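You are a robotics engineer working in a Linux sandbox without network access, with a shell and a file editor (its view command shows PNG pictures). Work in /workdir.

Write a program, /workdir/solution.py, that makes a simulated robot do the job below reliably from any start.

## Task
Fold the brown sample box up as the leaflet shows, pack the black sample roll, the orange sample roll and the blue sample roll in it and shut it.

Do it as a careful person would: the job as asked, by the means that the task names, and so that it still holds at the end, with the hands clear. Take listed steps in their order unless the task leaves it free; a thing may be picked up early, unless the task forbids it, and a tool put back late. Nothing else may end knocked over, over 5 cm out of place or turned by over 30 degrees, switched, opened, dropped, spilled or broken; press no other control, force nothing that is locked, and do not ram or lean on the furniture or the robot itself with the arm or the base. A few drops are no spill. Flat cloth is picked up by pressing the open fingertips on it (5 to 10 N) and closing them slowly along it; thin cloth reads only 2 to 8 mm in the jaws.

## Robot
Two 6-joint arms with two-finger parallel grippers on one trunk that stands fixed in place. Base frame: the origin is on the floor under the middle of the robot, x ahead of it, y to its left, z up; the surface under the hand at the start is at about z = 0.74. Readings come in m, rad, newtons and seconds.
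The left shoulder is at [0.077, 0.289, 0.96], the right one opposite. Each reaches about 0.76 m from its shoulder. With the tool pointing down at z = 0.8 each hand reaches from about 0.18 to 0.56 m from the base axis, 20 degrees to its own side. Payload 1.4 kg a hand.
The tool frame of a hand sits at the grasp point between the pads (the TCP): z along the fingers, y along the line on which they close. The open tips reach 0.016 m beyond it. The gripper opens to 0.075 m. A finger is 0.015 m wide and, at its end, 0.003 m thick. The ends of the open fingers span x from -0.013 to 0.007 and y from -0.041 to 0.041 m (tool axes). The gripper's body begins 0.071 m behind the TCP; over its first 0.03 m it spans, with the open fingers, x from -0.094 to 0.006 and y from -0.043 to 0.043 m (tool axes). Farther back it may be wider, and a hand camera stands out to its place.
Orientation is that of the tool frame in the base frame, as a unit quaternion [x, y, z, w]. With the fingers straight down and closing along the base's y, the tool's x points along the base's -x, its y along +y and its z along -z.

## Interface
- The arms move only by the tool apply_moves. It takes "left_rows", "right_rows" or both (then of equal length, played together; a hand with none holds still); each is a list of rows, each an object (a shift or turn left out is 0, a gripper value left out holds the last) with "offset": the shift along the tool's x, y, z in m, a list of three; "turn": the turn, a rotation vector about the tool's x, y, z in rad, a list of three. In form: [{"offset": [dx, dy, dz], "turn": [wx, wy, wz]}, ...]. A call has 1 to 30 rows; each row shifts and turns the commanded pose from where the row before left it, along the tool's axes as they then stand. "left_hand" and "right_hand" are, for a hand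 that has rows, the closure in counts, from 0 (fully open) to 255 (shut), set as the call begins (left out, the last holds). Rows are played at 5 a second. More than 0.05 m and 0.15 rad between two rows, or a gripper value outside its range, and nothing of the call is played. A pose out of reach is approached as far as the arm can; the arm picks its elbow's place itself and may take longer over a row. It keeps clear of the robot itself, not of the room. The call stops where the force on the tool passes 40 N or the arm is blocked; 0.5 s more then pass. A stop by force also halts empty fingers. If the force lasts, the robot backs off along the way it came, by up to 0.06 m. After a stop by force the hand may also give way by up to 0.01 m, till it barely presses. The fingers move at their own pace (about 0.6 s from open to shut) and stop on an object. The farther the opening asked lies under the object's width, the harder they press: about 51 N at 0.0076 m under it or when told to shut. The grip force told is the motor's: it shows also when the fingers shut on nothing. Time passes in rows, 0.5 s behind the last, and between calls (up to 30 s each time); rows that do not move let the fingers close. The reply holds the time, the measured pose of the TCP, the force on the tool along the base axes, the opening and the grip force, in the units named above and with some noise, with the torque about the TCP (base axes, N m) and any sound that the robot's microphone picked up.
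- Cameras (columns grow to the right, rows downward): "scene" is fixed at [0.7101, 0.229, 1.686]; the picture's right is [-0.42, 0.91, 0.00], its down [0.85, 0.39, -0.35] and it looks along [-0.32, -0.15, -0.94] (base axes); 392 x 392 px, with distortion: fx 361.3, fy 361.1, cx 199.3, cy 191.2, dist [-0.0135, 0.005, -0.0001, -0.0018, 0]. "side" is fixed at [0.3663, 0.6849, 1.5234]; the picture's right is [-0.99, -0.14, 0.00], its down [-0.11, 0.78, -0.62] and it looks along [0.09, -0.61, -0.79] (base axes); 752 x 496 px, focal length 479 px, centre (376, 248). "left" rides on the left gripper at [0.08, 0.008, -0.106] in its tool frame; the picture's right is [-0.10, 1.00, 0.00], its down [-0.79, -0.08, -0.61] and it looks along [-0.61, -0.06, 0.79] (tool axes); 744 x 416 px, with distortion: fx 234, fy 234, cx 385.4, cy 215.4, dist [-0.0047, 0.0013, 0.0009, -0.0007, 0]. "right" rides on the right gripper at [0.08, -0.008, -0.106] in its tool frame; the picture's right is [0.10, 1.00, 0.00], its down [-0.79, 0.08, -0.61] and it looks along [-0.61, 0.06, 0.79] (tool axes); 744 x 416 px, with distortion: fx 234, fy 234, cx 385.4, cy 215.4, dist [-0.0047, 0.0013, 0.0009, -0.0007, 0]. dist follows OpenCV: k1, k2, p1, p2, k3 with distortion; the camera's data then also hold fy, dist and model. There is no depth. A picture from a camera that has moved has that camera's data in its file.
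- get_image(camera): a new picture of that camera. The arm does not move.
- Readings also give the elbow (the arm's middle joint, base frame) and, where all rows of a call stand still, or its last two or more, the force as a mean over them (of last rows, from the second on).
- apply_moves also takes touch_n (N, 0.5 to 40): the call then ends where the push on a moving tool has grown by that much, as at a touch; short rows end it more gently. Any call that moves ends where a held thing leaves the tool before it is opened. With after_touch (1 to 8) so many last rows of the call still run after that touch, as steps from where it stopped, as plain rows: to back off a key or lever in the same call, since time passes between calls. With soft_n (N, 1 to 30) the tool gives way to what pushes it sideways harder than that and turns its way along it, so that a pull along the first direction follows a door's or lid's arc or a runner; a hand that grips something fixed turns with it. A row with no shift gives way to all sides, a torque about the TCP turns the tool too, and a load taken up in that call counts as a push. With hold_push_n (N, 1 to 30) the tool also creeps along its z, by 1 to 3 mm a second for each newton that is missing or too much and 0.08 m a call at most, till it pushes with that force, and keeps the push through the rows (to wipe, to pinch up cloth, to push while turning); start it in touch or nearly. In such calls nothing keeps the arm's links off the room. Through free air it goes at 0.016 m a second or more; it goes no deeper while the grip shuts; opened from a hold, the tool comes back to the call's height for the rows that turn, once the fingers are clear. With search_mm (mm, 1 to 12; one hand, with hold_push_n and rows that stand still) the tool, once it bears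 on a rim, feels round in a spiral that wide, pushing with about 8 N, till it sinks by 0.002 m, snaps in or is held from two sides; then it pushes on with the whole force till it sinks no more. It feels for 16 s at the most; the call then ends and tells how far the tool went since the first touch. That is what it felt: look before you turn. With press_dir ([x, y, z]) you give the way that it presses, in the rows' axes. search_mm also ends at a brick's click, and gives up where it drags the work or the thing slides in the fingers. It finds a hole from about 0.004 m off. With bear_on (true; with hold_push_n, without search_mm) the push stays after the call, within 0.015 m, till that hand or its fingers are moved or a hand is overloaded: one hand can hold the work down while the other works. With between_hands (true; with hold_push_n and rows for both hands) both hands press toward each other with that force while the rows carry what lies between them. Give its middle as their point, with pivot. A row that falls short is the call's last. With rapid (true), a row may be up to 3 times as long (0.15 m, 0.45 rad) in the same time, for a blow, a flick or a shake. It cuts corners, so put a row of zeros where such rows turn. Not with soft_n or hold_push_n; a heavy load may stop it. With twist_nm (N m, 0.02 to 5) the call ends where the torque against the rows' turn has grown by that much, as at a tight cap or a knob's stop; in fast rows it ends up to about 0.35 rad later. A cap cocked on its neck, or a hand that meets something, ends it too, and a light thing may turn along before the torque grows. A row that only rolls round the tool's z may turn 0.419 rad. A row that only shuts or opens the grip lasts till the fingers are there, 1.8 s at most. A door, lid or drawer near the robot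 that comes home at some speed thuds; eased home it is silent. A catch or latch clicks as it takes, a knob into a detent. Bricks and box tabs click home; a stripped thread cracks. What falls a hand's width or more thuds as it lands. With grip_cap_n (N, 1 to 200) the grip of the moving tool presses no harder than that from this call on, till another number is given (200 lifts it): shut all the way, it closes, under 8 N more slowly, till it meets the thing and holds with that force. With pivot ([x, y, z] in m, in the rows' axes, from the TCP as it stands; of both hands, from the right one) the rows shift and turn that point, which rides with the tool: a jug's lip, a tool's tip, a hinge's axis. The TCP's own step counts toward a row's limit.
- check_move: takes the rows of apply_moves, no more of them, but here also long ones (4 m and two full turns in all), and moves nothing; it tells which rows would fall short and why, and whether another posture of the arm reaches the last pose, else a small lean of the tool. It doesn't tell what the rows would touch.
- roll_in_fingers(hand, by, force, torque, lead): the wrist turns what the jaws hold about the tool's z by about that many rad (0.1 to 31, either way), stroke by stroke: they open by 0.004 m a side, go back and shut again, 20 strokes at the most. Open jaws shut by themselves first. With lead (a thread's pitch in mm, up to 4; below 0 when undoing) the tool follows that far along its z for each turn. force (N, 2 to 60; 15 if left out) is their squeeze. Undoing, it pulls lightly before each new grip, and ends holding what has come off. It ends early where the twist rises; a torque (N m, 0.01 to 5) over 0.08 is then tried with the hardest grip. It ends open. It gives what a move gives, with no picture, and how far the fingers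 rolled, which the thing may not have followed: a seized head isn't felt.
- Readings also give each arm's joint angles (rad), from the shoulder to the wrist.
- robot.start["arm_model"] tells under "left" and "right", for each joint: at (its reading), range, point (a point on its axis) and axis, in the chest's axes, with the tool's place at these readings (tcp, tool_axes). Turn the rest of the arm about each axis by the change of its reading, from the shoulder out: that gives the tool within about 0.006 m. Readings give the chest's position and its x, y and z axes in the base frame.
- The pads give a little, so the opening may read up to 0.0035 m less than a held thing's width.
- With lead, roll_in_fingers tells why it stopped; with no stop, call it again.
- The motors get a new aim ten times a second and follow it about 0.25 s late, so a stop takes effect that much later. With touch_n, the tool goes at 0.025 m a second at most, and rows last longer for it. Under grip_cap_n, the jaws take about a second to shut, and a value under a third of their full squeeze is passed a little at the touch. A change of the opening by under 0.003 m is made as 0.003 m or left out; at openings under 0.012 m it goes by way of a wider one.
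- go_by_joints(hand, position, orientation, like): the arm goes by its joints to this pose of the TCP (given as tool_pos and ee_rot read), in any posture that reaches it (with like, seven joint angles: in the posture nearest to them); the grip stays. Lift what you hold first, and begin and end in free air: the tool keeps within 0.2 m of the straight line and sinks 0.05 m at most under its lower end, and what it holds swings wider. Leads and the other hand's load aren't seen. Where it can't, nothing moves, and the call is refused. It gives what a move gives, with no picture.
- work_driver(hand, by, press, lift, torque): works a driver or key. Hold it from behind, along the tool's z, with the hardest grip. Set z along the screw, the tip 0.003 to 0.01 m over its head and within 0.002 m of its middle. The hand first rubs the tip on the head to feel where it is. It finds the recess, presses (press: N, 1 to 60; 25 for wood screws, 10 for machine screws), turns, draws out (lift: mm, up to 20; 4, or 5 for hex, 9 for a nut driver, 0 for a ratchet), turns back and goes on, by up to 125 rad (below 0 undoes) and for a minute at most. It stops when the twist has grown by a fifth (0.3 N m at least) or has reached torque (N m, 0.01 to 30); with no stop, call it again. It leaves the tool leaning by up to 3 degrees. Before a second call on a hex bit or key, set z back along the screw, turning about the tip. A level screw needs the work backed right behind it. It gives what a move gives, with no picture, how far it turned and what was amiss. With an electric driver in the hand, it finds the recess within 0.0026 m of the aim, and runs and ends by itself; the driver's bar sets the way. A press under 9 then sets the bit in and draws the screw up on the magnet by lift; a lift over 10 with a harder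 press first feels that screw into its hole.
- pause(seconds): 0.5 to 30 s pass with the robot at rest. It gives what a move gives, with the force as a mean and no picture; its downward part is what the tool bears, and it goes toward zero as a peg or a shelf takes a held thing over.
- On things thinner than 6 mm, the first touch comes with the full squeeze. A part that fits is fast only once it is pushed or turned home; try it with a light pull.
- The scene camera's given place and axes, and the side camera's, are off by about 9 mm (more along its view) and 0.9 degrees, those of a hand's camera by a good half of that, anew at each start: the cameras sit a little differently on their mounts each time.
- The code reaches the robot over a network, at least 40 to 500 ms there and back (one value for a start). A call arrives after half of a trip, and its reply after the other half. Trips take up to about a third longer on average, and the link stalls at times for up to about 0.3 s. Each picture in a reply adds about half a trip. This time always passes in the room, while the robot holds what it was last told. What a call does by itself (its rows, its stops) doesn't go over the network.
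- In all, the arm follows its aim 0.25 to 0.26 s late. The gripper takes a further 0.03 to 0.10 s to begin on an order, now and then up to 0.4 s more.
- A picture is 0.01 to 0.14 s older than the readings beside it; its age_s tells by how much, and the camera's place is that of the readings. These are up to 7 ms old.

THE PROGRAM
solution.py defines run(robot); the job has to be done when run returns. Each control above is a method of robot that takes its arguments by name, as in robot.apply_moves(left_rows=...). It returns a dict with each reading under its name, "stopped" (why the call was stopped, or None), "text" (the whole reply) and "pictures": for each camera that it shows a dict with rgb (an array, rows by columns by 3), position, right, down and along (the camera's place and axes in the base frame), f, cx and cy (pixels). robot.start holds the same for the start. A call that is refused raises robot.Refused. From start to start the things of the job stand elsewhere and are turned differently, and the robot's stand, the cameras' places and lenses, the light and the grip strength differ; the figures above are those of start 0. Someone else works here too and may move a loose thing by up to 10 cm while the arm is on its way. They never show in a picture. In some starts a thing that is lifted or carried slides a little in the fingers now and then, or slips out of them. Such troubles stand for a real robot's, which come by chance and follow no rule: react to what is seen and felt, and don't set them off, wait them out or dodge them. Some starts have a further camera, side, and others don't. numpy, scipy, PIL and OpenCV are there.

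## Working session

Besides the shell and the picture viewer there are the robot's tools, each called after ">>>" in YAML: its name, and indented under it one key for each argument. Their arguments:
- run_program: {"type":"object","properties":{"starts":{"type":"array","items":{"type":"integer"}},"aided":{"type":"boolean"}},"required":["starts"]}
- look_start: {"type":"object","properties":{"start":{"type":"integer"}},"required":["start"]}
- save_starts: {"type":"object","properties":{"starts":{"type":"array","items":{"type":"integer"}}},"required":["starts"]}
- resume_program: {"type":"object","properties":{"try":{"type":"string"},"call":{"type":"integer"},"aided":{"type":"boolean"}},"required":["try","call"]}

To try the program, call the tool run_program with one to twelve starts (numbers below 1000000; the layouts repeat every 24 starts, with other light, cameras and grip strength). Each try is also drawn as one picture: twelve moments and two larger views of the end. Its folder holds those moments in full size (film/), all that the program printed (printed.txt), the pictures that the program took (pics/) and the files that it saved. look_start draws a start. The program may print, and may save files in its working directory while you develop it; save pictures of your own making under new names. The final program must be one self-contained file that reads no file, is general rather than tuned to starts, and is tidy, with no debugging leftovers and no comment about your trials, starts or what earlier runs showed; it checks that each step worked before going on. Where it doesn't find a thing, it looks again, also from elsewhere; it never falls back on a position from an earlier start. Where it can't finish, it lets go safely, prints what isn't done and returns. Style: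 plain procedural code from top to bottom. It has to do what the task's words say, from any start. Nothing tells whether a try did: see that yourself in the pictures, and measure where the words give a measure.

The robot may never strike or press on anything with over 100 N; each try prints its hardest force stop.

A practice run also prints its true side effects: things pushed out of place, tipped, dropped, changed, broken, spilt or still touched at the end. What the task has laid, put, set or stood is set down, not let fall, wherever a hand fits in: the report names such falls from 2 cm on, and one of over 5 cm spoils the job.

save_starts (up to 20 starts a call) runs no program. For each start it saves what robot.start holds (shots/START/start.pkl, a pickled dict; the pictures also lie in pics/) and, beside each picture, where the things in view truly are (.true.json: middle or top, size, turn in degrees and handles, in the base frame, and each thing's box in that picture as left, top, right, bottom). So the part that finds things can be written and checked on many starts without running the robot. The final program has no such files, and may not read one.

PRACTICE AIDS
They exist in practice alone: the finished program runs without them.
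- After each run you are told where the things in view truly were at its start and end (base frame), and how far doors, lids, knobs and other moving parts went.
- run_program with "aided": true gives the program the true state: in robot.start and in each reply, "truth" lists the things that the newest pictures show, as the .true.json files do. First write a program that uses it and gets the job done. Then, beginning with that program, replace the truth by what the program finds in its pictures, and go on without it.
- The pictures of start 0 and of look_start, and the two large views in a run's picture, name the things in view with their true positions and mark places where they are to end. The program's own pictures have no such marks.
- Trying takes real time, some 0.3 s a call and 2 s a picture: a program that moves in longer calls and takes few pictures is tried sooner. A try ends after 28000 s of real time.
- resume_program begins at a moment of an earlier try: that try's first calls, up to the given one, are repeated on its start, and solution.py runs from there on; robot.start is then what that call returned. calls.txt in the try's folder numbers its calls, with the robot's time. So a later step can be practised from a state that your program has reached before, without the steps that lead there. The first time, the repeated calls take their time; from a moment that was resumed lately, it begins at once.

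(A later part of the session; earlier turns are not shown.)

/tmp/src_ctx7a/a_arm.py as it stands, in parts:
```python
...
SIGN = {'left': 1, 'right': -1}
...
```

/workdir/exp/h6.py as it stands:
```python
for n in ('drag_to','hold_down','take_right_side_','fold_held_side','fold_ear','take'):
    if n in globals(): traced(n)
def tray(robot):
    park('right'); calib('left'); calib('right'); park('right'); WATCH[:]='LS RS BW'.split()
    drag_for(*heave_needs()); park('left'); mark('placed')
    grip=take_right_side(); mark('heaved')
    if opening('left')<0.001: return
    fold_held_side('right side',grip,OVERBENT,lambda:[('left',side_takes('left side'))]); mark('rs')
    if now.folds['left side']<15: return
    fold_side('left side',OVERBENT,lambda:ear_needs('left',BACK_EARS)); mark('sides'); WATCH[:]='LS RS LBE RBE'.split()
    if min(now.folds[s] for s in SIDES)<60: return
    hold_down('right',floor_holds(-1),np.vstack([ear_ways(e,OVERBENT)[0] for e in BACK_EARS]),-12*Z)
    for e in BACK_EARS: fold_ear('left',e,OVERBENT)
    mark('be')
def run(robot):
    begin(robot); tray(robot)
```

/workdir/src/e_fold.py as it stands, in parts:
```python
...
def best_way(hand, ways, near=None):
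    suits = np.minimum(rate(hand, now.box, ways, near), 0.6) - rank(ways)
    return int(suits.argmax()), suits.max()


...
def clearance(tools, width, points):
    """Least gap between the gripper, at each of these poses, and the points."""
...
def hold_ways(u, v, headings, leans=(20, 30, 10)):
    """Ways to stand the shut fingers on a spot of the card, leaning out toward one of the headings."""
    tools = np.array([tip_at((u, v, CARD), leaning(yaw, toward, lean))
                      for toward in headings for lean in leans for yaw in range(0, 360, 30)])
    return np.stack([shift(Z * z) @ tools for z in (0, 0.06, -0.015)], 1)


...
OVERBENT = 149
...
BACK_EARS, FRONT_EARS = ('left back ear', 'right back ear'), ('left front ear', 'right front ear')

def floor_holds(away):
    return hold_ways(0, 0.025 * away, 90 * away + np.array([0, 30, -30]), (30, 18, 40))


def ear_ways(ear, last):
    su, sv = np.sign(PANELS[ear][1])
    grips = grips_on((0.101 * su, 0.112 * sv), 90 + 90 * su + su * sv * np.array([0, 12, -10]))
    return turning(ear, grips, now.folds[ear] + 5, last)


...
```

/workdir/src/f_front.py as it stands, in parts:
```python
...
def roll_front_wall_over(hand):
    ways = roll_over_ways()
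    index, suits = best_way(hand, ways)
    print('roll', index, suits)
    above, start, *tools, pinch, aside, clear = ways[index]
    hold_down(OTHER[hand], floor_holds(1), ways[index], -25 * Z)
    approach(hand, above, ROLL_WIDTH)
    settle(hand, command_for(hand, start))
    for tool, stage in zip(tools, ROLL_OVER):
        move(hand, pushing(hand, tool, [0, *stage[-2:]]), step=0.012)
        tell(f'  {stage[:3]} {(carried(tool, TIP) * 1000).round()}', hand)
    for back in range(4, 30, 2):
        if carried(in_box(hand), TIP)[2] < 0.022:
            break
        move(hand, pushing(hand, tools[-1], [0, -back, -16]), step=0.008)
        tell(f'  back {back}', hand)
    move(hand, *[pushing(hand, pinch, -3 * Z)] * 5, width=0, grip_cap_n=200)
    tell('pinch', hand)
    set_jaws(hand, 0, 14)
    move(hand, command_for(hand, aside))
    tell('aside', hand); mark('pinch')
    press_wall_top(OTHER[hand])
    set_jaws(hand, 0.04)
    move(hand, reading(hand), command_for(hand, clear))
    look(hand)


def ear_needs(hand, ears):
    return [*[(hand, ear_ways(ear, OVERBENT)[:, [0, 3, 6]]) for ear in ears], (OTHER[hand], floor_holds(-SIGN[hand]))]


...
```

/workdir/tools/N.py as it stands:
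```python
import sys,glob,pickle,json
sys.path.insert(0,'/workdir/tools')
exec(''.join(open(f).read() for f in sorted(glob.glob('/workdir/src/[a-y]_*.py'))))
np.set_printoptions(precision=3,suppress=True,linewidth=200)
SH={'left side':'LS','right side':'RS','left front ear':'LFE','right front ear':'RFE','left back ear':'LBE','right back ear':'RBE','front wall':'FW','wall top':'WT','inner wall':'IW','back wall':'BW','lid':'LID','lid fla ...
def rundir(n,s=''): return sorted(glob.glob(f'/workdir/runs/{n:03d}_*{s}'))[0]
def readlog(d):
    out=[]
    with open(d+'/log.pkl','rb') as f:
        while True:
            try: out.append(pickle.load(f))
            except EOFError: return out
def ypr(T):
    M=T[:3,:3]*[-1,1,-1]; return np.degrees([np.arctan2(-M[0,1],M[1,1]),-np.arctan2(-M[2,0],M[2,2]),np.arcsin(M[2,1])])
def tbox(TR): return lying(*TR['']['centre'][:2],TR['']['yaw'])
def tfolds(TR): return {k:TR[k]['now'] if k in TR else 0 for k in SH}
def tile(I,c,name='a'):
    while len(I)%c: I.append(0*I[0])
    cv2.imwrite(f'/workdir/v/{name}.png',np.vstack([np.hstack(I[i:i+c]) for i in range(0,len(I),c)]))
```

```bash
cd /workdir; python3 - <<'E'
p='src/e_fold.py'; s=open(p).read()
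s=s.replace("""def floor_holds(away):
    return hold_ways(0, 0.025 * away, 90 * away + np.array([0, 30, -30]), (30, 18, 40))
""","""def floor_holds(v):
    return hold_ways(0, v, 90 * np.sign(v) + np.array([0, 30, -30]), (25, 15, 35))
""")
open(p,'w').write(s)
p='src/f_front.py'; s=open(p).read()
s=s.replace("floor_holds(-SIGN[hand])","floor_holds(-0.07 * SIGN[hand])").replace("floor_holds(1)","floor_holds(0.025)")
open(p,'w').write(s)
p='exp/h6.py'; s=open(p).read()
s=s.replace("floor_holds(-1),np.vstack([ear_ways(e,OVERBENT)[0] for e in BACK_EARS])","floor_holds(-0.07),np.vstack([ear_ways(e,OVERBENT)[best_way('left',ear_ways(e,OVERBENT))[0]] for e in BACK_EARS])")
open(p,'w').write(s)
E
./mk h6; for s in 0 4 23; do echo == $s; python3 tools/dry.py $s 2>&1 | tail -12; done
```

```text
== 0
71 fold_held_side t184 LS33 RS88 box 0.378 0.105 5
71 MARK sides t184 LS88 RS88 box 0.378 0.105 5
hold 24 0.06232975195182518
   !!! arms right -0.007
75 hold_down t193 LS88 RS88 box 0.378 0.105 5 tip[-22,-104,-45] w2.0 F[0,0,0]
ear 149 3 0.528
81 take=True t208 LS88 RS88 box 0.378 0.105 5 tip[-80,112,21] w2.0 F[0,0,0]
91 fold_ear t247 LS88 RS88 box 0.378 0.105 5 tip[-46,84,66] w25.0 F[0,0,0]
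ear 149 1 0.576
96 take=True t256 LS88 RS88 LBE90 box 0.378 0.105 5 tip[80,112,21] w2.0 F[0,0,0]
106 fold_ear t294 LS88 RS88 LBE90 box 0.378 0.105 5 tip[55,84,67] w25.0 F[0,0,0]
106 MARK be t294 LS88 RS88 LBE90 RBE90 box 0.378 0.105 5
== 4
64 fold_held_side t171 LS33 RS88 box 0.378 0.105 5
64 MARK sides t171 LS88 RS88 box 0.378 0.105 5
hold 24 0.06232975195182379
   !!! arms right -0.007
68 hold_down t180 LS88 RS88 box 0.378 0.105 5 tip[-22,-104,-45] w2.0 F[0,0,0]
ear 149 3 0.528
74 take=True t195 LS88 RS88 box 0.378 0.105 5 tip[-80,112,21] w2.0 F[0,0,0]
84 fold_ear t234 LS88 RS88 box 0.378 0.105 5 tip[-46,84,66] w25.0 F[0,0,0]
ear 149 1 0.576
89 take=True t243 LS88 RS88 LBE90 box 0.378 0.105 5 tip[80,112,21] w2.0 F[0,0,0]
99 fold_ear t281 LS88 RS88 LBE90 box 0.378 0.105 5 tip[55,84,67] w25.0 F[0,0,0]
99 MARK be t281 LS88 RS88 LBE90 RBE90 box 0.378 0.105 5
== 23
71 fold_held_side t186 LS33 RS88 box 0.378 0.105 5
71 MARK sides t186 LS88 RS88 box 0.378 0.105 5
hold 24 0.06232975195182332
   !!! arms right -0.007
75 hold_down t195 LS88 RS88 box 0.378 0.105 5 tip[-22,-104,-45] w2.0 F[0,0,0]
ear 149 3 0.528
81 take=True t210 LS88 RS88 box 0.378 0.105 5 tip[-80,112,21] w2.0 F[0,0,0]
91 fold_ear t248 LS88 RS88 box 0.378 0.105 5 tip[-46,84,66] w25.0 F[0,0,0]
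ear 149 1 0.576
96 take=True t257 LS88 RS88 LBE90 box 0.378 0.105 5 tip[80,112,21] w2.0 F[0,0,0]
106 fold_ear t296 LS88 RS88 LBE90 box 0.378 0.105 5 tip[55,84,67] w25.0 F[0,0,0]
106 MARK be t296 LS88 RS88 LBE90 RBE90 box 0.378 0.105 5
```

```bash
cd /workdir; sed -i "s/^    hold_down('right',floor_holds/    park('left'); hold_down('right',floor_holds/" exp/h6.py; ./mk h6; python3 tools/dry.py 0 2>&1 | tail -11 | head -4
```

```text
71 fold_held_side t184 LS33 RS88 box 0.378 0.105 5
71 MARK sides t184 LS88 RS88 box 0.378 0.105 5
hold 24 0.06232975195182518
76 hold_down t198 LS88 RS88 box 0.378 0.105 5 tip[-22,-104,-45] w2.0 F[0,0,0]
```

>>> run_program:
  starts: [0,4,23]
  aided: true

```text
start 0: the program ran to its end; ended at 296 s after 146 calls; force stops 0; side effects: sample box is still touched; picture: runs/064_start0/film.png
truly, at the start (base frame, m): brown sample box middle [0.401, 0.146, 0.741], turned -11.0 degrees; black sample roll middle [0.392, -0.193, 0.752], turned 142.0 degrees; brown sample box inside top [0.402, 0.148, 0.743], turned -11.0 degrees; orange sample roll middle [0.405, -0.094, 0.752], turned 45.0 degrees; blue sample roll middle [0.558, -0.126, 0.752], turned 1.0 degrees; brown sample box left side middle [0.303, 0.165, 0.741], turned to 0.0 degrees (shut 90.0, open 0.0); brown sample box left front ear middle [0.283, 0.06, 0.741], turned to 0.0 degrees (shut 90.0, open 0.0); brown sample box front wall middle [0.382, 0.043, 0.741], turned to -0.0 degrees (shut 90.0, open 0.0); brown sample box wall top middle [0.377, 0.021, 0.741], turned to 0.0 degrees (shut 90.0, open 0.0); brown sample box inner wall middle [0.373, -0.001, 0.741], turned to 0.0 degrees (shut 90.0, open 0.0); brown sample box left back ear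 middle [0.323, 0.268, 0.741], turned to 0.0 degrees (shut 90.0, open 0.0); brown sample box back wall middle [0.421, 0.25, 0.741], turned to -0.0 degrees (shut 90.0, open 0.0); brown sample box right side middle [0.5, 0.128, 0.741], turned to 0.0 degrees (shut 90.0, open 0.0); brown sample box right front ear middle [0.48, 0.023, 0.741], turned to 0.0 degrees (shut 90.0, open 0.0); brown sample box right back ear middle [0.52, 0.231, 0.741], turned to 0.0 degrees (shut 90.0, open 0.0); brown sample box left lid wing middle [0.351, 0.369, 0.741], turned to 0.0 degrees (shut 90.0, open 0.0)
truly, at the end (base frame, m): brown sample box middle [0.377, 0.109, 0.741], turned 17.0 degrees; black sample roll middle [0.392, -0.193, 0.752], turned 142.0 degrees; brown sample box inside top [0.376, 0.111, 0.743], turned 17.0 degrees; orange sample roll middle [0.405, -0.094, 0.752], turned 45.0 degrees; blue sample roll middle [0.558, -0.126, 0.752], turned 1.0 degrees; brown sample box front wall middle [0.408, 0.008, 0.742], turned to 0.7 degrees (shut 90.0, open 0.0); brown sample box wall top middle [0.414, -0.013, 0.742], turned to 0.0 degrees (shut 90.0, open 0.0); brown sample box right back ear middle [0.413, 0.212, 0.764], turned to 78.3 degrees (shut 90.0, open 0.0); brown sample box inner wall middle [0.421, -0.034, 0.742], turned to -0.2 degrees (shut 90.0, open 0.0); brown sample box left front ear middle [0.32, -0.017, 0.76], turned to -24.8 degrees (shut 90.0, open 0.0); brown sample box right front ear middle [0.493, 0.034, 0.759], turned to -9.5 degrees (shut 90.0, open 0.0); brown sample box right side middle [0.458, 0.134, 0.76], turned to 78.2 degrees (shut 90.0, open 0.0); brown sample box back wall middle [0.346, 0.211, 0.742], turned to 0.0 degrees (shut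 90.0, open 0.0); brown sample box left side middle [0.299, 0.086, 0.761], turned to 89.9 degrees (shut 90.0, open 0.0); brown sample box right lid wing middle [0.403, 0.336, 0.742], turned to 0.1 degrees (shut 90.0, open 0.0); brown sample box lid middle [0.316, 0.307, 0.742], turned to -0.0 degrees (shut 90.0, open 0.0)
truly, parts that move: brown sample box left side turns from 90 (shut) to 0 (open) degrees: 0 at the start, 0 to 152.6 on the way, 89.9 at the end; brown sample box left front ear turns from 90 (shut) to 0 (open) degrees: 0 at the start, -46.7 to 2.1 on the way, -24.8 at the end; brown sample box front wall turns from 90 (shut) to 0 (open) degrees: -0 at the start, -1.4 to 2.8 on the way, 0.7 at the end; brown sample box wall top turns from 90 (shut) to 0 (open) degrees: 0 at the start, -0.5 to 0 on the way, 0 at the end; brown sample box inner wall turns from 90 (shut) to 0 (open) degrees: 0 at the start, -0.3 to 0 on the way, -0.2 at the end; brown sample box left back ear turns from 90 (shut) to 0 (open) degrees: 0 at the start, -47.3 to 0.1 on the way, -25.2 at the end; brown sample box back wall turns from 90 (shut) to 0 (open) degrees: -0 at the start, -1 to 12.6 on the way, 0 at the end; brown sample box right side turns from 90 (shut) to 0 (open) degrees: 0 at the start, 0 to 148.6 on the way, 78.2 at the end
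 box 0.352 0.155 -2 tilt61 tip[-5,16,175] w2.0 F[0,-2,0]
61    LS39 RS37 BW8 box 0.377 0.157 1 tilt39 tip[46,18,133] w2.2 F[6,1,1]
65 MARK heaved LS32 RS80 box 0.388 0.155 2 tilt1
carry [0.415 0.155 0.   ] 0.3074259492456736
67    LS32 RS98 box 0.403 0.145 -1 tip[72,11,36] w2.2 F[2,0,5]
68    LS32 RS112 box 0.413 0.143 -1 tip[75,10,35] w2.2 F[1,1,6]
69    LS32 RS125 box 0.416 0.142 0 tip[74,11,32] w2.0 F[0,1,5]
70    LS32 RS136 box 0.417 0.142 0 tip[71,11,29] w2.0 F[1,-1,4]
71    LS32 RS142 box 0.419 0.144 1 tip[71,15,28] w3.1 F[-2,1,9]
74   settled LS32 RS146 box 0.419 0.144 2 tip[69,17,24] w2.5 F[-1,0,7]
carry [ 0.465  0.155 15.   ] 0.5103787346823294
80 fold_held_side LS32 RS86 box 0.458 0.141 13
80 MARK rs LS32 RS86 box 0.458 0.141 13
side 2 1.614716474903114
89 take=True LS42 RS86 box 0.461 0.143 13 tip[-96,-38,19] w2.2 F[-1,2,2]
carry [ 0.365  0.105 55.   ] 0.4617291911889546
93    LS101 RS86 box 0.358 0.126 55 tilt1 tip[-73,-33,24] w2.2 F[1,-6,2]
94    LS113 RS86 box 0.355 0.127 56 tilt1 tip[-71,-33,25] w2.2 F[2,-6,2]
95    LS125 RS86 box 0.352 0.126 56 tip[-69,-32,22] w2.2 F[-2,3,3]
96    LS137 RS86 box 0.353 0.123 56 tip[-68,-35,23] w2.2 F[-2,3,3]
97    LS143 RS86 box 0.356 0.122 57 tilt2 tip[-66,-39,30] w3.1 F[-4,7,8]
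100   settled LS150 RS86 box 0.353 0.120 58 tip[-67,-40,21] w2.5 F[2,-2,11]
carry [0.3775 0.105  5.    ] 0.5216124214635737
106 fold_held_side LS90 RS86 box 0.381 0.121 5
106 MARK sides LS90 RS86 box 0.381 0.121 5
hold 24 -0.0015111164335409495
114 hold_down LS90 RS86 LBE-25 RBE-15 box 0.381 0.121 5 tip[-5,-76,2] w0.0 F[-2,-2,14]
ear 75 3 -0.25640359150899006
122 take=False LS90 RS86 LBE-25 RBE-15 box 0.381 0.121 5 tip[-95,116,49] w0.0 F[0,0,0]
125 fold_ear LS90 RS86 LBE-25 RBE-15 box 0.381 0.121 5 tip[-55,118,61] w24.9 F[-3,1,0]
ear 149 1 0.576
133 take=True LS90 RS86 LBE-25 RBE-10 box 0.380 0.121 5 tip[89,110,22] w2.2 F[2,0,0]
134    LS90 RS87 LBE-25 RBE20 box 0.380 0.121 5 tip[76,109,23] w2.2 F[0,-1,0]
135    LS90 RS88 LBE-25 RBE52 box 0.380 0.121 5 tip[66,98,23] w2.2 F[4,-2,1]
136    LS90 RS88 LBE-25 RBE84 box 0.380 0.121 6 tip[63,84,23] w2.2 F[3,-2,0]
137    LS90 RS89 LBE-25 RBE115 box 0.380 0.121 6 tip[67,70,23] w2.2 F[7,-1,-1]
138    LS90 RS83 LBE-25 RBE127 box 0.372 0.111 16 tip[54,67,23] w2.8 F[-1,4,3]
141   settled LS90 RS81 LBE-25 RBE129 box 0.372 0.106 20 tip[50,66,23] w3.4 F[-4,7,7]
146 fold_ear LS90 RS78 LBE-25 RBE78 box 0.377 0.109 17 tip[71,85,62] w25.2 F[1,0,-3]
146 MARK be LS90 RS78 LBE-25 RBE78 box 0.377 0.109 17

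start 4: the program ran to its end; ended at 315 s after 137 calls; force stops 0; side effects: sample box is still touched; picture: runs/064_start4/film.png
truly, at the start (base frame, m): brown sample box middle [0.405, 0.128, 0.741], turned 8.0 degrees; black sample roll middle [0.38, -0.342, 0.752], turned -37.0 degrees; brown sample box inside top [0.405, 0.13, 0.743], turned 8.0 degrees; orange sample roll middle [0.26, -0.105, 0.752], turned -5.0 degrees; blue sample roll middle [0.448, -0.202, 0.752], turned 49.0 degrees; brown sample box left side middle [0.305, 0.114, 0.741], turned to 0.0 degrees (shut 90.0, open 0.0); brown sample box left front ear middle [0.321, 0.008, 0.741], turned to 0.0 degrees (shut 90.0, open 0.0); brown sample box left back ear middle [0.291, 0.218, 0.741], turned to 0.0 degrees (shut 90.0, open 0.0); brown sample box front wall middle [0.42, 0.023, 0.741], turned to -0.0 degrees (shut 90.0, open 0.0); brown sample box wall top middle [0.423, 0.001, 0.741], turned to 0.0 degrees (shut 90.0, open 0.0); brown sample box inner wall middle [0.426, -0.021, 0.741], turned to 0.0 degrees (shut 90.0, open 0.0); brown sample box back wall middle [0.39, 0.233, 0.741], turned to -0.0 degrees (shut 90.0, open 0.0); brown sample box left lid wing middle [0.285, 0.322, 0.741], turned to 0.0 degrees (shut 90.0, open 0.0); brown sample box right side middle [0.505, 0.142, 0.741], turned to 0.0 degrees (shut 90.0, open 0.0); brown sample box right front ear middle [0.52, 0.037, 0.741], turned to 0.0 degrees (shut 90.0, open 0.0); brown sample box lid middle [0.376, 0.332, 0.741], turned to 0.0 degrees (shut 90.0, open 0.0)
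truly, at the end (base frame, m): brown sample box middle [0.377, 0.106, 0.741], turned 10.0 degrees; black sample roll middle [0.38, -0.342, 0.752], turned -37.0 degrees; brown sample box inside top [0.377, 0.108, 0.743], turned 10.0 degrees; orange sample roll middle [0.26, -0.105, 0.752], turned -5.0 degrees; blue sample roll middle [0.448, -0.202, 0.752], turned 49.0 degrees; brown sample box front wall middle [0.397, 0.002, 0.742], turned to 0.4 degrees (shut 90.0, open 0.0); brown sample box wall top middle [0.401, -0.02, 0.742], turned to 0.2 degrees (shut 90.0, open 0.0); brown sample box right back ear middle [0.423, 0.204, 0.763], turned to 78.2 degrees (shut 90.0, open 0.0); brown sample box inner wall middle [0.405, -0.041, 0.742], turned to 0.0 degrees (shut 90.0, open 0.0); brown sample box left front ear middle [0.308, -0.014, 0.76], turned to -19.4 degrees (shut 90.0, open 0.0); brown sample box right front ear middle [0.487, 0.019, 0.759], turned to -18.5 degrees (shut 90.0, open 0.0); brown sample box right side middle [0.46, 0.122, 0.76], turned to 81.9 degrees (shut 90.0, open 0.0); brown sample box back wall middle [0.358, 0.21, 0.742], turned to 0.0 degrees (shut 90.0, open 0.0); brown sample box left side middle [0.297, 0.091, 0.761], turned to 88.3 degrees (shut 90.0, open 0.0); brown sample box left back ear middle [0.303, 0.179, 0.761], turned to 86.1 degrees (shut 90.0, open 0.0); brown sample box right lid wing middle [0.429, 0.328, 0.742], turned to 0.4 degrees (shut 90.0, open 0.0)
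truly, parts that move: brown sample box left side turns from 90 (shut) to 0 (open) degrees: 0 at the start, 0 to 150.3 on the way, 88.3 at the end; brown sample box left front ear turns from 90 (shut) to 0 (open) degrees: 0 at the start, -37.7 to 2.1 on the way, -19.4 at the end; brown sample box left back ear turns from 90 (shut) to 0 (open) degrees: 0 at the start, -38.3 to 147.1 on the way, 86.1 at the end; brown sample box front wall turns from 90 (shut) to 0 (open) degrees: -0 at the start, -0 to 3.3 on the way, 0.4 at the end; brown sample box wall top turns from 90 (shut) to 0 (open) degrees: 0 at the start, 0 to 0.3 on the way, 0.2 at the end; brown sample box inner wall turns from 90 (shut) to 0 (open) degrees: 0 at the start, 0 to 0 on the way, 0 at the end; brown sample box back wall turns from 90 (shut) to 0 (open) degrees: -0 at the start, -1.6 to 13.5 on the way, 0 at the end; brown sample box left lid wing turns from 90 (shut) to 0 (open) degrees: 0 at the start, 0 to 1.4 on the way, 1.4 at the end
RS142 box 0.422 0.114 8 tilt4 tip[69,8,26] w2.8 F[0,1,6]
53   settled LS32 RS147 box 0.419 0.119 9 tilt3 tip[67,17,16] w2.6 F[0,-2,4]
carry [ 0.465  0.105 15.   ] 0.5250713898957681
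59 fold_held_side LS32 RS89 box 0.466 0.121 11
59 MARK rs LS32 RS89 box 0.466 0.121 11
side 2 1.725597272341038
68 take=True LS44 RS89 box 0.469 0.121 11 tip[-95,-38,17] w2.2 F[-1,1,-1]
carry [ 0.365  0.105 55.   ] 0.45682521333643883
72    LS101 RS89 box 0.369 0.120 52 tilt1 tip[-73,-36,21] w2.2 F[-1,-4,1]
73    LS112 RS89 box 0.370 0.120 53 tilt2 tip[-69,-36,22] w2.2 F[0,0,2]
74    LS125 RS89 box 0.366 0.121 53 tilt2 tip[-68,-33,20] w2.2 F[-3,8,4]
75    LS136 RS89 box 0.366 0.120 54 tilt1 tip[-66,-33,19] w2.2 F[-2,6,3]
76    LS142 RS89 box 0.367 0.121 55 tilt4 tip[-63,-35,26] w2.6 F[-1,4,5]
79   settled LS148 RS89 box 0.366 0.119 55 tip[-66,-35,14] w2.6 F[2,1,7]
carry [0.3775 0.105  5.    ] 0.5231611343027942
85 fold_held_side LS88 RS89 box 0.383 0.112 3
85 MARK sides LS88 RS89 box 0.383 0.112 3
hold 24 0.06232975195182518
93 hold_down LS88 RS89 LBE-20 RBE-19 box 0.383 0.112 3 tip[-5,-76,1] w0.0 F[-5,-3,13]
ear 149 3 0.1439053481120693
102 take=True LS87 RS89 LBE-14 RBE-19 box 0.383 0.112 3 tip[-89,112,21] w2.0 F[-1,1,2]
103    LS87 RS89 LBE18 RBE-19 box 0.384 0.112 3 tip[-72,110,22] w2.0 F[-2,-1,0]
104    LS88 RS89 LBE49 RBE-19 box 0.384 0.113 3 tip[-59,98,24] w2.2 F[0,-3,2]
105    LS87 RS89 LBE81 RBE-19 box 0.384 0.113 2 tip[-54,80,26] w2.2 F[1,-3,1]
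106    LS87 RS89 LBE113 RBE-19 box 0.384 0.113 2 tip[-59,62,27] w2.4 F[-3,-1,3]
107    LS88 RS89 LBE146 RBE-19 box 0.384 0.115 1 tip[-71,52,27] w2.3 F[1,-5,2]
110   settled LS90 RS89 LBE147 RBE-19 box 0.384 0.116 0 tip[-68,55,26] w2.0 F[-2,-6,10]
115 fold_ear LS88 RS89 LBE86 RBE-19 box 0.385 0.117 0 tip[-51,88,60] w25.0 F[-1,-1,-1]
ear 149 1 0.576
124 take=True LS88 RS89 LBE86 RBE-14 box 0.385 0.117 0 tip[89,111,23] w2.2 F[-2,0,1]
125    LS88 RS90 LBE86 RBE17 box 0.385 0.117 0 tip[75,110,23] w2.2 F[-1,1,-1]
126    LS88 RS90 LBE86 RBE49 box 0.385 0.117 0 tip[64,100,22] w2.2 F[1,-1,0]
127    LS88 RS90 LBE86 RBE82 box 0.384 0.117 0 tip[60,85,23] w2.2 F[6,0,-2]
128    LS88 RS91 LBE86 RBE115 box 0.384 0.117 0 tip[64,71,22] w2.2 F[5,0,-1]
129    LS88 RS86 LBE86 RBE129 box 0.376 0.108 9 tip[52,67,23] w2.8 F[-1,5,3]
132   settled LS88 RS84 LBE86 RBE131 box 0.376 0.106 11 tip[51,66,23] w3.0 F[-3,7,3]
137 fold_ear LS88 RS82 LBE86 RBE78 box 0.377 0.106 10 tip[65,81,62] w25.3 F[-1,1,-2]
137 MARK be LS88 RS82 LBE86 RBE78 box 0.377 0.106 10

start 23: the program ran to its end; ended at 300 s after 143 calls; force stops 0; side effects: sample box is still touched; picture: runs/064_start23/film.png
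truly, at the start (base frame, m): brown sample box middle [0.423, 0.093, 0.741], turned 11.0 degrees; black sample roll middle [0.576, -0.22, 0.752], turned 167.0 degrees; brown sample box inside top [0.422, 0.094, 0.743], turned 11.0 degrees; orange sample roll middle [0.312, -0.102, 0.752], turned -48.0 degrees; blue sample roll middle [0.411, -0.192, 0.752], turned 87.0 degrees; brown sample box left side middle [0.324, 0.073, 0.741], turned to 0.0 degrees (shut 90.0, open 0.0); brown sample box left back ear middle [0.304, 0.175, 0.741], turned to 0.0 degrees (shut 90.0, open 0.0); brown sample box left front ear middle [0.346, -0.032, 0.741], turned to 0.0 degrees (shut 90.0, open 0.0); brown sample box back wall middle [0.402, 0.196, 0.741], turned to -0.0 degrees (shut 90.0, open 0.0); brown sample box front wall middle [0.444, -0.011, 0.741], turned to -0.0 degrees (shut 90.0, open 0.0); brown sample box left lid wing middle [0.292, 0.279, 0.741], turned to 0.0 degrees (shut 90.0, open 0.0); brown sample box wall top middle [0.448, -0.033, 0.741], turned to 0.0 degrees (shut 90.0, open 0.0); brown sample box inner wall middle [0.453, -0.055, 0.741], turned to 0.0 degrees (shut 90.0, open 0.0); brown sample box lid middle [0.382, 0.295, 0.741], turned to 0.0 degrees (shut 90.0, open 0.0); brown sample box right side middle [0.521, 0.113, 0.741], turned to 0.0 degrees (shut 90.0, open 0.0); brown sample box right back ear middle [0.5, 0.215, 0.741], turned to 0.0 degrees (shut 90.0, open 0.0)
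truly, at the end (base frame, m): brown sample box middle [0.373, 0.158, 0.741], turned -7.0 degrees; black sample roll middle [0.576, -0.22, 0.752], turned 167.0 degrees; brown sample box inside top [0.373, 0.159, 0.743], turned -7.0 degrees; orange sample roll middle [0.312, -0.102, 0.752], turned -48.0 degrees; blue sample roll middle [0.411, -0.192, 0.752], turned 87.0 degrees; brown sample box front wall middle [0.36, 0.053, 0.742], turned to 1.1 degrees (shut 90.0, open 0.0); brown sample box wall top middle [0.358, 0.031, 0.742], turned to 0.1 degrees (shut 90.0, open 0.0); brown sample box right back ear middle [0.444, 0.235, 0.762], turned to 85.7 degrees (shut 90.0, open 0.0); brown sample box inner wall middle [0.355, 0.009, 0.743], turned to 0.1 degrees (shut 90.0, open 0.0); brown sample box left front ear middle [0.272, 0.063, 0.76], turned to -13.4 degrees (shut 90.0, open 0.0); brown sample box right front ear middle [0.453, 0.043, 0.76], turned to -26.5 degrees (shut 90.0, open 0.0); brown sample box right side middle [0.455, 0.148, 0.761], turned to 86.3 degrees (shut 90.0, open 0.0); brown sample box left side middle [0.291, 0.168, 0.761], turned to 85.7 degrees (shut 90.0, open 0.0); brown sample box back wall middle [0.386, 0.263, 0.742], turned to 2.9 degrees (shut 90.0, open 0.0); brown sample box left back ear middle [0.322, 0.251, 0.762], turned to 82.0 degrees (shut 90.0, open 0.0); brown sample box right lid wing middle [0.489, 0.354, 0.746], turned to 0.5 degrees (shut 90.0, open 0.0)
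truly, parts that move: brown sample box left side turns from 90 (shut) to 0 (open) degrees: 0 at the start, -0.1 to 147.5 on the way, 85.7 at the end; brown sample box left back ear turns from 90 (shut) to 0 (open) degrees: 0 at the start, -27.8 to 142.4 on the way, 82 at the end; brown sample box left front ear turns from 90 (shut) to 0 (open) degrees: 0 at the start, -27.8 to 1.3 on the way, -13.4 at the end; brown sample box back wall turns from 90 (shut) to 0 (open) degrees: -0 at the start, -0 to 17.3 on the way, 2.9 at the end; brown sample box front wall turns from 90 (shut) to 0 (open) degrees: -0 at the start, -0.4 to 2 on the way, 1.1 at the end; brown sample box left lid wing turns from 90 (shut) to 0 (open) degrees: 0 at the start, 0 to 1.4 on the way, 1.4 at the end; brown sample box wall top turns from 90 (shut) to 0 (open) degrees: 0 at the start, 0 to 0.1 on the way, 0.1 at the end; brown sample box inner wall turns from 90 (shut) to 0 (open) degrees: 0 at the start, 0 to 0.1 on the way, 0.1 at the end
4 RS152 BW3 box 0.415 0.093 13 tip[71,8,28] w2.3 F[0,1,13]
carry [ 0.465  0.105 10.   ] 0.5313366560254947
67 fold_held_side LS34 RS87 BW4 box 0.457 0.122 7
67 MARK rs LS34 RS87 BW4 box 0.457 0.122 7
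side 4 1.4341262849901397
75 take=True LS51 RS87 BW3 box 0.475 0.121 6 tip[-93,-3,33] w2.0 F[-2,1,6]
carry [ 0.34  0.13 55.  ] -0.0723882725021164
79    LS98 RS87 BW3 box 0.332 0.159 51 tilt4 tip[-71,5,19] w2.0 F[0,-5,-1]
80    LS111 RS87 BW3 box 0.332 0.156 53 tilt5 tip[-68,4,20] w2.0 F[0,2,2]
81    LS123 RS87 BW4 box 0.331 0.155 54 tilt6 tip[-65,5,17] w2.0 F[-2,2,1]
82    LS134 RS87 BW5 box 0.331 0.154 55 tilt6 tip[-62,4,15] w2.0 F[-1,4,2]
83    LS140 RS87 BW4 box 0.329 0.154 57 tilt6 tip[-60,6,20] w2.0 F[-1,3,3]
86   settled LS145 RS87 BW4 box 0.328 0.152 57 tilt4 tip[-63,5,9] w2.3 F[2,1,4]
carry [0.365 0.13  0.   ] 0.5092121915611123
92 fold_held_side LS88 RS87 BW4 box 0.367 0.162 -3
92 MARK sides LS88 RS87 BW4 box 0.367 0.162 -3
hold 0 0.5792467814889711
100 hold_down LS88 RS87 LBE-13 RBE-27 box 0.367 0.162 -3 tip[-3,-77,3] w0.0 F[-3,-3,15]
ear 149 1 0.55104249610935
108 take=True LS89 RS87 LBE-8 RBE-27 box 0.367 0.162 -3 tip[-88,111,20] w2.0 F[0,0,2]
109    LS85 RS87 LBE12 RBE-27 box 0.376 0.159 -12 tilt1 tip[-52,113,23] w2.0 F[-2,1,-1]
110    LS85 RS87 LBE45 RBE-27 box 0.376 0.159 -12 tilt1 tip[-40,98,22] w2.0 F[2,0,-2]
111    LS85 RS87 LBE77 RBE-27 box 0.376 0.159 -12 tip[-37,81,21] w2.0 F[-1,0,-1]
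112    LS86 RS87 LBE108 RBE-27 box 0.376 0.159 -12 tip[-43,63,22] w2.0 F[1,-3,-3]
113    LS87 RS87 LBE140 RBE-27 box 0.376 0.159 -12 tip[-56,51,23] w2.0 F[-1,-2,1]
116   settled LS87 RS87 LBE142 RBE-27 box 0.375 0.159 -11 tip[-58,51,23] w2.0 F[4,-3,2]
121 fold_ear LS86 RS87 LBE82 RBE-27 box 0.375 0.160 -11 tip[-74,86,68] w24.9 F[1,0,-2]
ear 149 5 0.22676301903480972
130 take=True LS86 RS86 LBE82 RBE-22 box 0.376 0.160 -12 tip[95,110,26] w2.0 F[0,-1,1]
131    LS86 RS88 LBE82 RBE11 box 0.376 0.160 -12 tip[76,111,25] w2.0 F[-6,1,2]
132    LS86 RS89 LBE82 RBE45 box 0.376 0.160 -12 tip[61,103,24] w2.0 F[-1,-2,0]
133    LS86 RS89 LBE82 RBE80 box 0.376 0.160 -12 tip[52,88,23] w2.0 F[-1,-1,0]
134    LS86 RS90 LBE82 RBE114 box 0.376 0.160 -12 tip[56,71,23] w2.0 F[8,0,0]
135    LS86 RS89 LBE82 RBE140 box 0.374 0.158 -8 tip[60,64,23] w2.0 F[-1,2,-1]
138   settled LS86 RS88 LBE82 RBE141 box 0.373 0.158 -7 tip[60,62,22] w2.3 F[-3,4,3]
143 fold_ear LS86 RS86 LBE82 RBE86 box 0.373 0.158 -7 tip[69,83,69] w24.9 F[-2,1,-1]
143 MARK be LS86 RS86 LBE82 RBE86 box 0.373 0.158 -7
```

```bash
cd /workdir
cat tools/lg.py; python3 tools/lg.py 64:23 104 116 left; sed -n 1,45p runs/064_start23/printed.txt
```

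```text
exec(open('/workdir/tools/N.py').read())
h=sys.argv[4] if len(sys.argv)>4 else 'left'; W=sys.argv[5].split(',') if len(sys.argv)>5 else SH.values()
for n,name,r,c,TR in readlog(rundir(int(sys.argv[1].split(":")[0]),"start"+sys.argv[1].split(":")[1] if ":" in sys.argv[1] else "")):
    if int(sys.argv[2])<=n<=int(sys.argv[3]) and 'left_tool_pos' in r:
        now.reply=r; B=tbox(TR); T=inverse(B)@reading(h); C=inverse(B)@c[h]; i=lambda v:str(np.round(v).astype(int).tolist()).replace(' ','')
        print(n,i(carried(T,TIP)*1000),i(ypr(T)),'c',i(carried(C,TIP)*1000),i(ypr(C)),'w%.0f g%.0f'%(opening(h)*1000,r[h+'_grasp_force']),'F',i(B[:3,:3].T@r[h+'_contact_force']),' '.join(f'{SH[k]}{v:.0f}' for k,v in tfolds(TR).items() if abs(v)>2 and SH[k] in W),'e%.2f'%ease(h,c[h],floor=0),(r['stopped'] or '')[:20])
104 [-81,119,53] [101,1,-5] c [-84,119,51] [102,2,-5] w30 g0 F [2,1,-1] LS88 RS87 LFE-13 RFE-26 LBE-13 RBE-27 BW4 e0.73 
105 [-83,119,51] [102,2,-5] c [-86,119,49] [102,2,-5] w30 g0 F [0,1,-1] LS88 RS87 LFE-13 RFE-26 LBE-13 RBE-27 BW4 e0.67 
107 [-81,119,23] [102,2,-5] c [-84,119,21] [102,2,-5] w30 g0 F [-3,0,2] LS88 RS87 LFE-13 RFE-26 LBE-13 RBE-27 BW4 e0.70 
108 [-83,120,21] [102,2,-5] c [-84,119,21] [102,2,-5] w2 g60 F [0,0,2] LS89 RS87 LFE-13 RFE-26 LBE-8 RBE-27 BW4 e0.70 
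109 [-75,115,26] [81,5,-6] c [-93,108,23] [79,4,-3] w2 g60 F [-2,0,-1] LS85 RS87 LFE-13 RFE-26 LBE12 RBE-27 BW3 e1.00 
110 [-60,104,25] [48,8,-3] c [-79,102,24] [48,5,-1] w2 g60 F [2,0,-2] LS85 RS87 LFE-13 RFE-26 LBE45 RBE-27 BW3 e0.70 
111 [-53,88,24] [18,8,0] c [-70,89,24] [16,5,2] w2 g60 F [-1,0,-1] LS85 RS87 LFE-13 RFE-26 LBE77 RBE-27 BW3 e0.65 
112 [-54,70,24] [-14,6,3] c [-69,73,23] [-15,3,4] w2 g60 F [2,-3,-3] LS86 RS87 LFE-13 RFE-26 LBE108 RBE-27 BW3 e0.65 
113 [-64,55,23] [-46,3,5] c [-77,59,21] [-47,0,5] w2 g60 F [-1,-2,1] LS87 RS87 LFE-13 RFE-26 LBE140 RBE-27 BW3 e1.00 
114 [-64,54,23] [-46,3,5] c [-77,59,21] [-47,0,5] w2 g60 F [2,-1,0] LS87 RS87 LFE-13 RFE-26 LBE140 RBE-27 BW3 e1.00 
115 [-66,53,23] [-47,3,6] c [-90,65,20] [-47,-2,5] w2 g60 F [3,0,1] LS87 RS87 LFE-13 RFE-26 LBE142 RBE-27 BW3 e0.87 
116 [-65,55,23] [-48,3,6] c [-99,73,20] [-48,-5,4] w2 g60 F [4,-2,2] LS87 RS87 LFE-13 RFE-26 LBE142 RBE-27 BW3 e0.70 
tips left [ 0.1809 -0.7188 -3.0581] 0.3071409337011631
tips right [-4.3899 -2.6357  4.8604] 0.47537344500032
17 drag_to  box 0.399 0.098 15 tip[96,87,48] w55.1 F[-2,1,-2]
18 MARK placed  box 0.399 0.098 15
heave 7 0.5066666666666666
hold 0 0.6
25 hold_down  box 0.399 0.098 15 tip[-105,-38,1] w0.0 F[-4,-1,22]
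33   nudged LS23 RS3 BW6 box 0.392 0.096 15 tilt24 tip[82,25,90] w34.5 F[11,1,0]
34   back LS3 box 0.399 0.098 15 tilt3 tip[124,20,39] w33.9 F[-6,2,1]
36   low  box 0.399 0.098 15 tilt1 tip[117,17,6] w33.9 F[0,0,3]
37   3.5  box 0.399 0.098 15 tilt1 tip[98,17,8] w34.2 F[8,0,0]
38   8.0 LS4 box 0.398 0.098 15 tilt4 tip[98,17,19] w34.5 F[11,-2,-2]
39   15.0 LS11 BW3 box 0.397 0.098 15 tilt11 tip[96,18,41] w34.5 F[7,0,-2]
40   25.0 LS19 BW5 box 0.394 0.097 15 tilt20 tip[89,19,73] w34.2 F[8,-2,-1]
41   35.0 LS28 RS3 BW7 box 0.389 0.095 15 tilt29 tip[77,19,103] w34.2 F[6,0,-1]
42   45.0 LS38 RS3 BW10 box 0.382 0.093 15 tilt38 tip[60,18,131] w34.2 F[5,0,1]
43   55.0 LS48 RS3 BW13 box 0.373 0.090 14 tilt49 tip[36,13,157] w34.2 F[7,0,1]
44   64.0 LS57 RS4 BW14 box 0.363 0.086 12 tilt59 tip[8,9,174] w34.2 F[9,-2,3]
45   shut LS60 RS20 BW15 box 0.359 0.085 13 tilt62 tip[3,10,175] w2.0 F[3,1,2]
47   held LS61 RS18 BW17 box 0.357 0.086 13 tilt63 tip[0,13,177] w2.0 F[1,-1,1]
48    LS41 RS37 BW11 box 0.380 0.093 15 tilt42 tip[50,14,135] w2.0 F[3,-3,1]
52 MARK heaved LS34 RS79 BW3 box 0.393 0.100 14 tilt2
carry [ 0.39  0.08 15.  ] 0.5883881257919217
54    LS34 RS101 BW3 box 0.394 0.102 13 tip[83,16,39] w2.0 F[0,-1,10]
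55    LS34 RS116 BW3 box 0.408 0.098 12 tip[88,9,41] w2.0 F[-1,-1,7]
56    LS34 RS128 BW3 box 0.414 0.095 12 tip[85,6,39] w2.0 F[1,0,7]
57    LS34 RS140 BW3 box 0.416 0.093 12 tip[81,6,37] w2.0 F[-2,1,8]
58    LS34 RS145 BW3 box 0.416 0.093 13 tilt1 tip[77,7,37] w3.5 F[0,1,9]
61   settled LS34 RS152 BW3 box 0.415 0.093 13 tip[71,8,28] w2.3 F[0,1,13]
carry [ 0.465  0.105 10.   ] 0.5313366560254947
67 fold_held_side LS34 RS87 BW4 box 0.457 0.122 7
67 MARK rs LS34 RS87 BW4 box 0.457 0.122 7
side 4 1.4341262849901397
75 take=True LS51 RS87 BW3 box 0.475 0.121 6 tip[-93,-3,33] w2.0 F[-2,1,6]
carry [ 0.34  0.13 55.  ] -0.0723882725021164
79    LS98 RS87 BW3 box 0.332 0.159 51 tilt4 tip[-71,5,19] w2.0 F[0,-5,-1]
80    LS111 RS87 BW3 box 0.332 0.156 53 tilt5 tip[-68,4,20] w2.0 F[0,2,2]
81    LS123 RS87 BW4 box 0.331 0.155 54 tilt6 tip[-65,5,17] w2.0 F[-2,2,1]
82    LS134 RS87 BW5 box 0.331 0.154 55 tilt6 tip[-62,4,15] w2.0 F[-1,4,2]
83    LS140 RS87 BW4 box 0.329 0.154 57 tilt6 tip[-60,6,20] w2.0 F[-1,3,3]
86   settled LS145 RS87 BW4 box 0.328 0.152 57 tilt4 tip[-63,5,9] w2.3 F[2,1,4]
carry [0.365 0.13  0.   ] 0.5092121915611123
92 fold_held_side LS88 RS87 BW4 box 0.367 0.162 -3
92 MARK sides LS88 RS87 BW4 box 0.367 0.162 -3
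hold 0 0.5792467814889711
```

```bash
cd /workdir; sed -n 1,36p runs/064_start0/printed.txt; echo; sed -n 1,28p runs/064_start4/printed.txt
```

```text
tips left [-2.7641 -5.6623  4.297 ] 0.14104537955486957
tips right [-0.3629  0.2951 -3.1728] 0.19744675101748826
18 drag_to  box 0.405 0.162 -6 tip[99,-67,51] w54.9 F[-6,2,-1]
29 drag_to  box 0.395 0.158 1 tip[90,84,50] w54.9 F[-6,1,0]
30 MARK placed  box 0.395 0.158 1
heave 8 0.4909647061330431
hold 0 0.6
37 hold_down  box 0.395 0.158 1 tip[-105,-42,-4] w0.0 F[-4,0,18]
46   nudged LS25 RS3 BW7 box 0.387 0.159 2 tilt25 tip[76,21,92] w34.7 F[13,1,0]
47   back LS4 box 0.394 0.159 2 tilt4 tip[124,20,40] w33.9 F[-8,0,0]
49   low  box 0.394 0.159 2 tilt1 tip[120,19,7] w33.9 F[6,0,4]
50   3.5  box 0.394 0.159 2 tilt2 tip[98,19,8] w34.4 F[8,0,0]
51   8.0 LS4 box 0.394 0.159 2 tilt4 tip[97,19,18] w34.4 F[4,1,-1]
52   15.0 LS11 BW3 box 0.393 0.159 2 tilt11 tip[94,19,41] w34.4 F[9,-1,-1]
53   25.0 LS20 BW5 box 0.389 0.159 2 tilt20 tip[85,19,71] w34.2 F[9,0,-2]
54   35.0 LS28 RS3 BW8 box 0.384 0.159 2 tilt29 tip[70,19,100] w34.2 F[7,-1,-2]
55   45.0 LS38 RS4 BW11 box 0.377 0.158 2 tilt39 tip[51,19,128] w34.2 F[5,-1,-2]
56   55.0 LS47 RS4 BW12 box 0.368 0.157 1 tilt48 tip[27,16,153] w34.2 F[6,0,0]
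57   64.0 LS55 RS4 BW12 box 0.357 0.156 -1 tilt57 tip[1,14,171] w34.2 F[6,0,2]
58   shut LS57 RS20 BW12 box 0.354 0.155 -2 tilt60 tip[-2,14,172] w2.2 F[3,0,2]
60   held LS58 RS17 BW13 box 0.352 0.155 -2 tilt61 tip[-5,16,175] w2.0 F[0,-2,0]
61    LS39 RS37 BW8 box 0.377 0.157 1 tilt39 tip[46,18,133] w2.2 F[6,1,1]
65 MARK heaved LS32 RS80 box 0.388 0.155 2 tilt1
carry [0.415 0.155 0.   ] 0.3074259492456736
67    LS32 RS98 box 0.403 0.145 -1 tip[72,11,36] w2.2 F[2,0,5]
68    LS32 RS112 box 0.413 0.143 -1 tip[75,10,35] w2.2 F[1,1,6]
69    LS32 RS125 box 0.416 0.142 0 tip[74,11,32] w2.0 F[0,1,5]
70    LS32 RS136 box 0.417 0.142 0 tip[71,11,29] w2.0 F[1,-1,4]
71    LS32 RS142 box 0.419 0.144 1 tip[71,15,28] w3.1 F[-2,1,9]
74   settled LS32 RS146 box 0.419 0.144 2 tip[69,17,24] w2.5 F[-1,0,7]
carry [ 0.465  0.155 15.   ] 0.5103787346823294
80 fold_held_side LS32 RS86 box 0.458 0.141 13
80 MARK rs LS32 RS86 box 0.458 0.141 13
side 2 1.614716474903114
89 take=True LS42 RS86 box 0.461 0.143 13 tip[-96,-38,19] w2.2 F[-1,2,2]
carry [ 0.365  0.105 55.   ] 0.4617291911889546

tips left [-2.9473 -2.9929  7.7215] 0.3797253194923188
tips right [-6.7933 -1.2762  6.4461] 0.46881127290576846
9 MARK placed  box 0.405 0.128 8
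heave 7 0.44163619103004487
hold 0 0.6
16 hold_down  box 0.405 0.128 8 tip[-103,-41,-2] w0.0 F[-3,-1,20]
25   nudged LS24 RS3 BW7 box 0.398 0.127 8 tilt25 tip[79,27,90] w35.0 F[14,0,1]
26   back LS4 box 0.405 0.128 8 tilt4 tip[121,23,42] w34.4 F[-6,1,0]
28   low  box 0.405 0.128 8 tilt1 tip[119,16,8] w34.4 F[7,-2,3]
29   3.5  box 0.405 0.128 8 tilt1 tip[100,16,8] w34.8 F[10,-1,0]
30   8.0 LS4 box 0.405 0.128 8 tilt4 tip[99,16,17] w34.8 F[1,2,0]
31   15.0 LS11 BW3 box 0.404 0.128 8 tilt11 tip[95,17,41] w34.8 F[10,-1,-1]
32   25.0 LS20 BW5 box 0.400 0.127 8 tilt20 tip[86,18,72] w34.8 F[5,1,-1]
33   35.0 LS29 RS3 BW8 box 0.395 0.126 8 tilt29 tip[73,20,101] w34.7 F[4,0,0]
34   45.0 LS38 RS3 BW11 box 0.388 0.124 7 tilt39 tip[54,19,129] w34.7 F[5,0,1]
35   55.0 LS48 RS3 BW12 box 0.379 0.122 6 tilt49 tip[30,17,154] w34.7 F[2,2,0]
36   64.0 LS56 RS4 BW13 box 0.369 0.119 5 tilt58 tip[5,14,172] w34.7 F[5,1,0]
37   shut LS58 RS21 BW13 box 0.367 0.119 4 tilt60 tip[3,13,173] w2.2 F[3,1,2]
39   held LS59 RS19 BW14 box 0.365 0.118 4 tilt61 tip[0,15,175] w2.0 F[1,-1,-1]
40    LS40 RS38 BW9 box 0.388 0.123 7 tilt40 tip[48,15,135] w2.2 F[-7,2,0]
44 MARK heaved LS33 RS80 box 0.398 0.128 7 tilt1
carry [ 0.415  0.105 10.   ] 0.5811996503539248
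46    LS33 RS100 box 0.417 0.118 6 tilt2 tip[77,11,29] w2.0 F[3,0,4]
47    LS33 RS113 box 0.420 0.115 7 tilt2 tip[76,8,28] w2.0 F[3,-1,1]
48    LS33 RS126 box 0.420 0.114 7 tilt2 tip[72,8,25] w2.0 F[2,-1,2]
49    LS33 RS137 box 0.419 0.116 8 tilt3 tip[69,12,22] w2.0 F[1,-1,3]
50    LS33 RS142 box 0.422 0.114 8 tilt4 tip[69,8,26] w2.8 F[0,1,6]
53   settled LS32 RS147 box 0.419 0.119 9 tilt3 tip[67,17,16] w2.6 F[0,-2,4]
```

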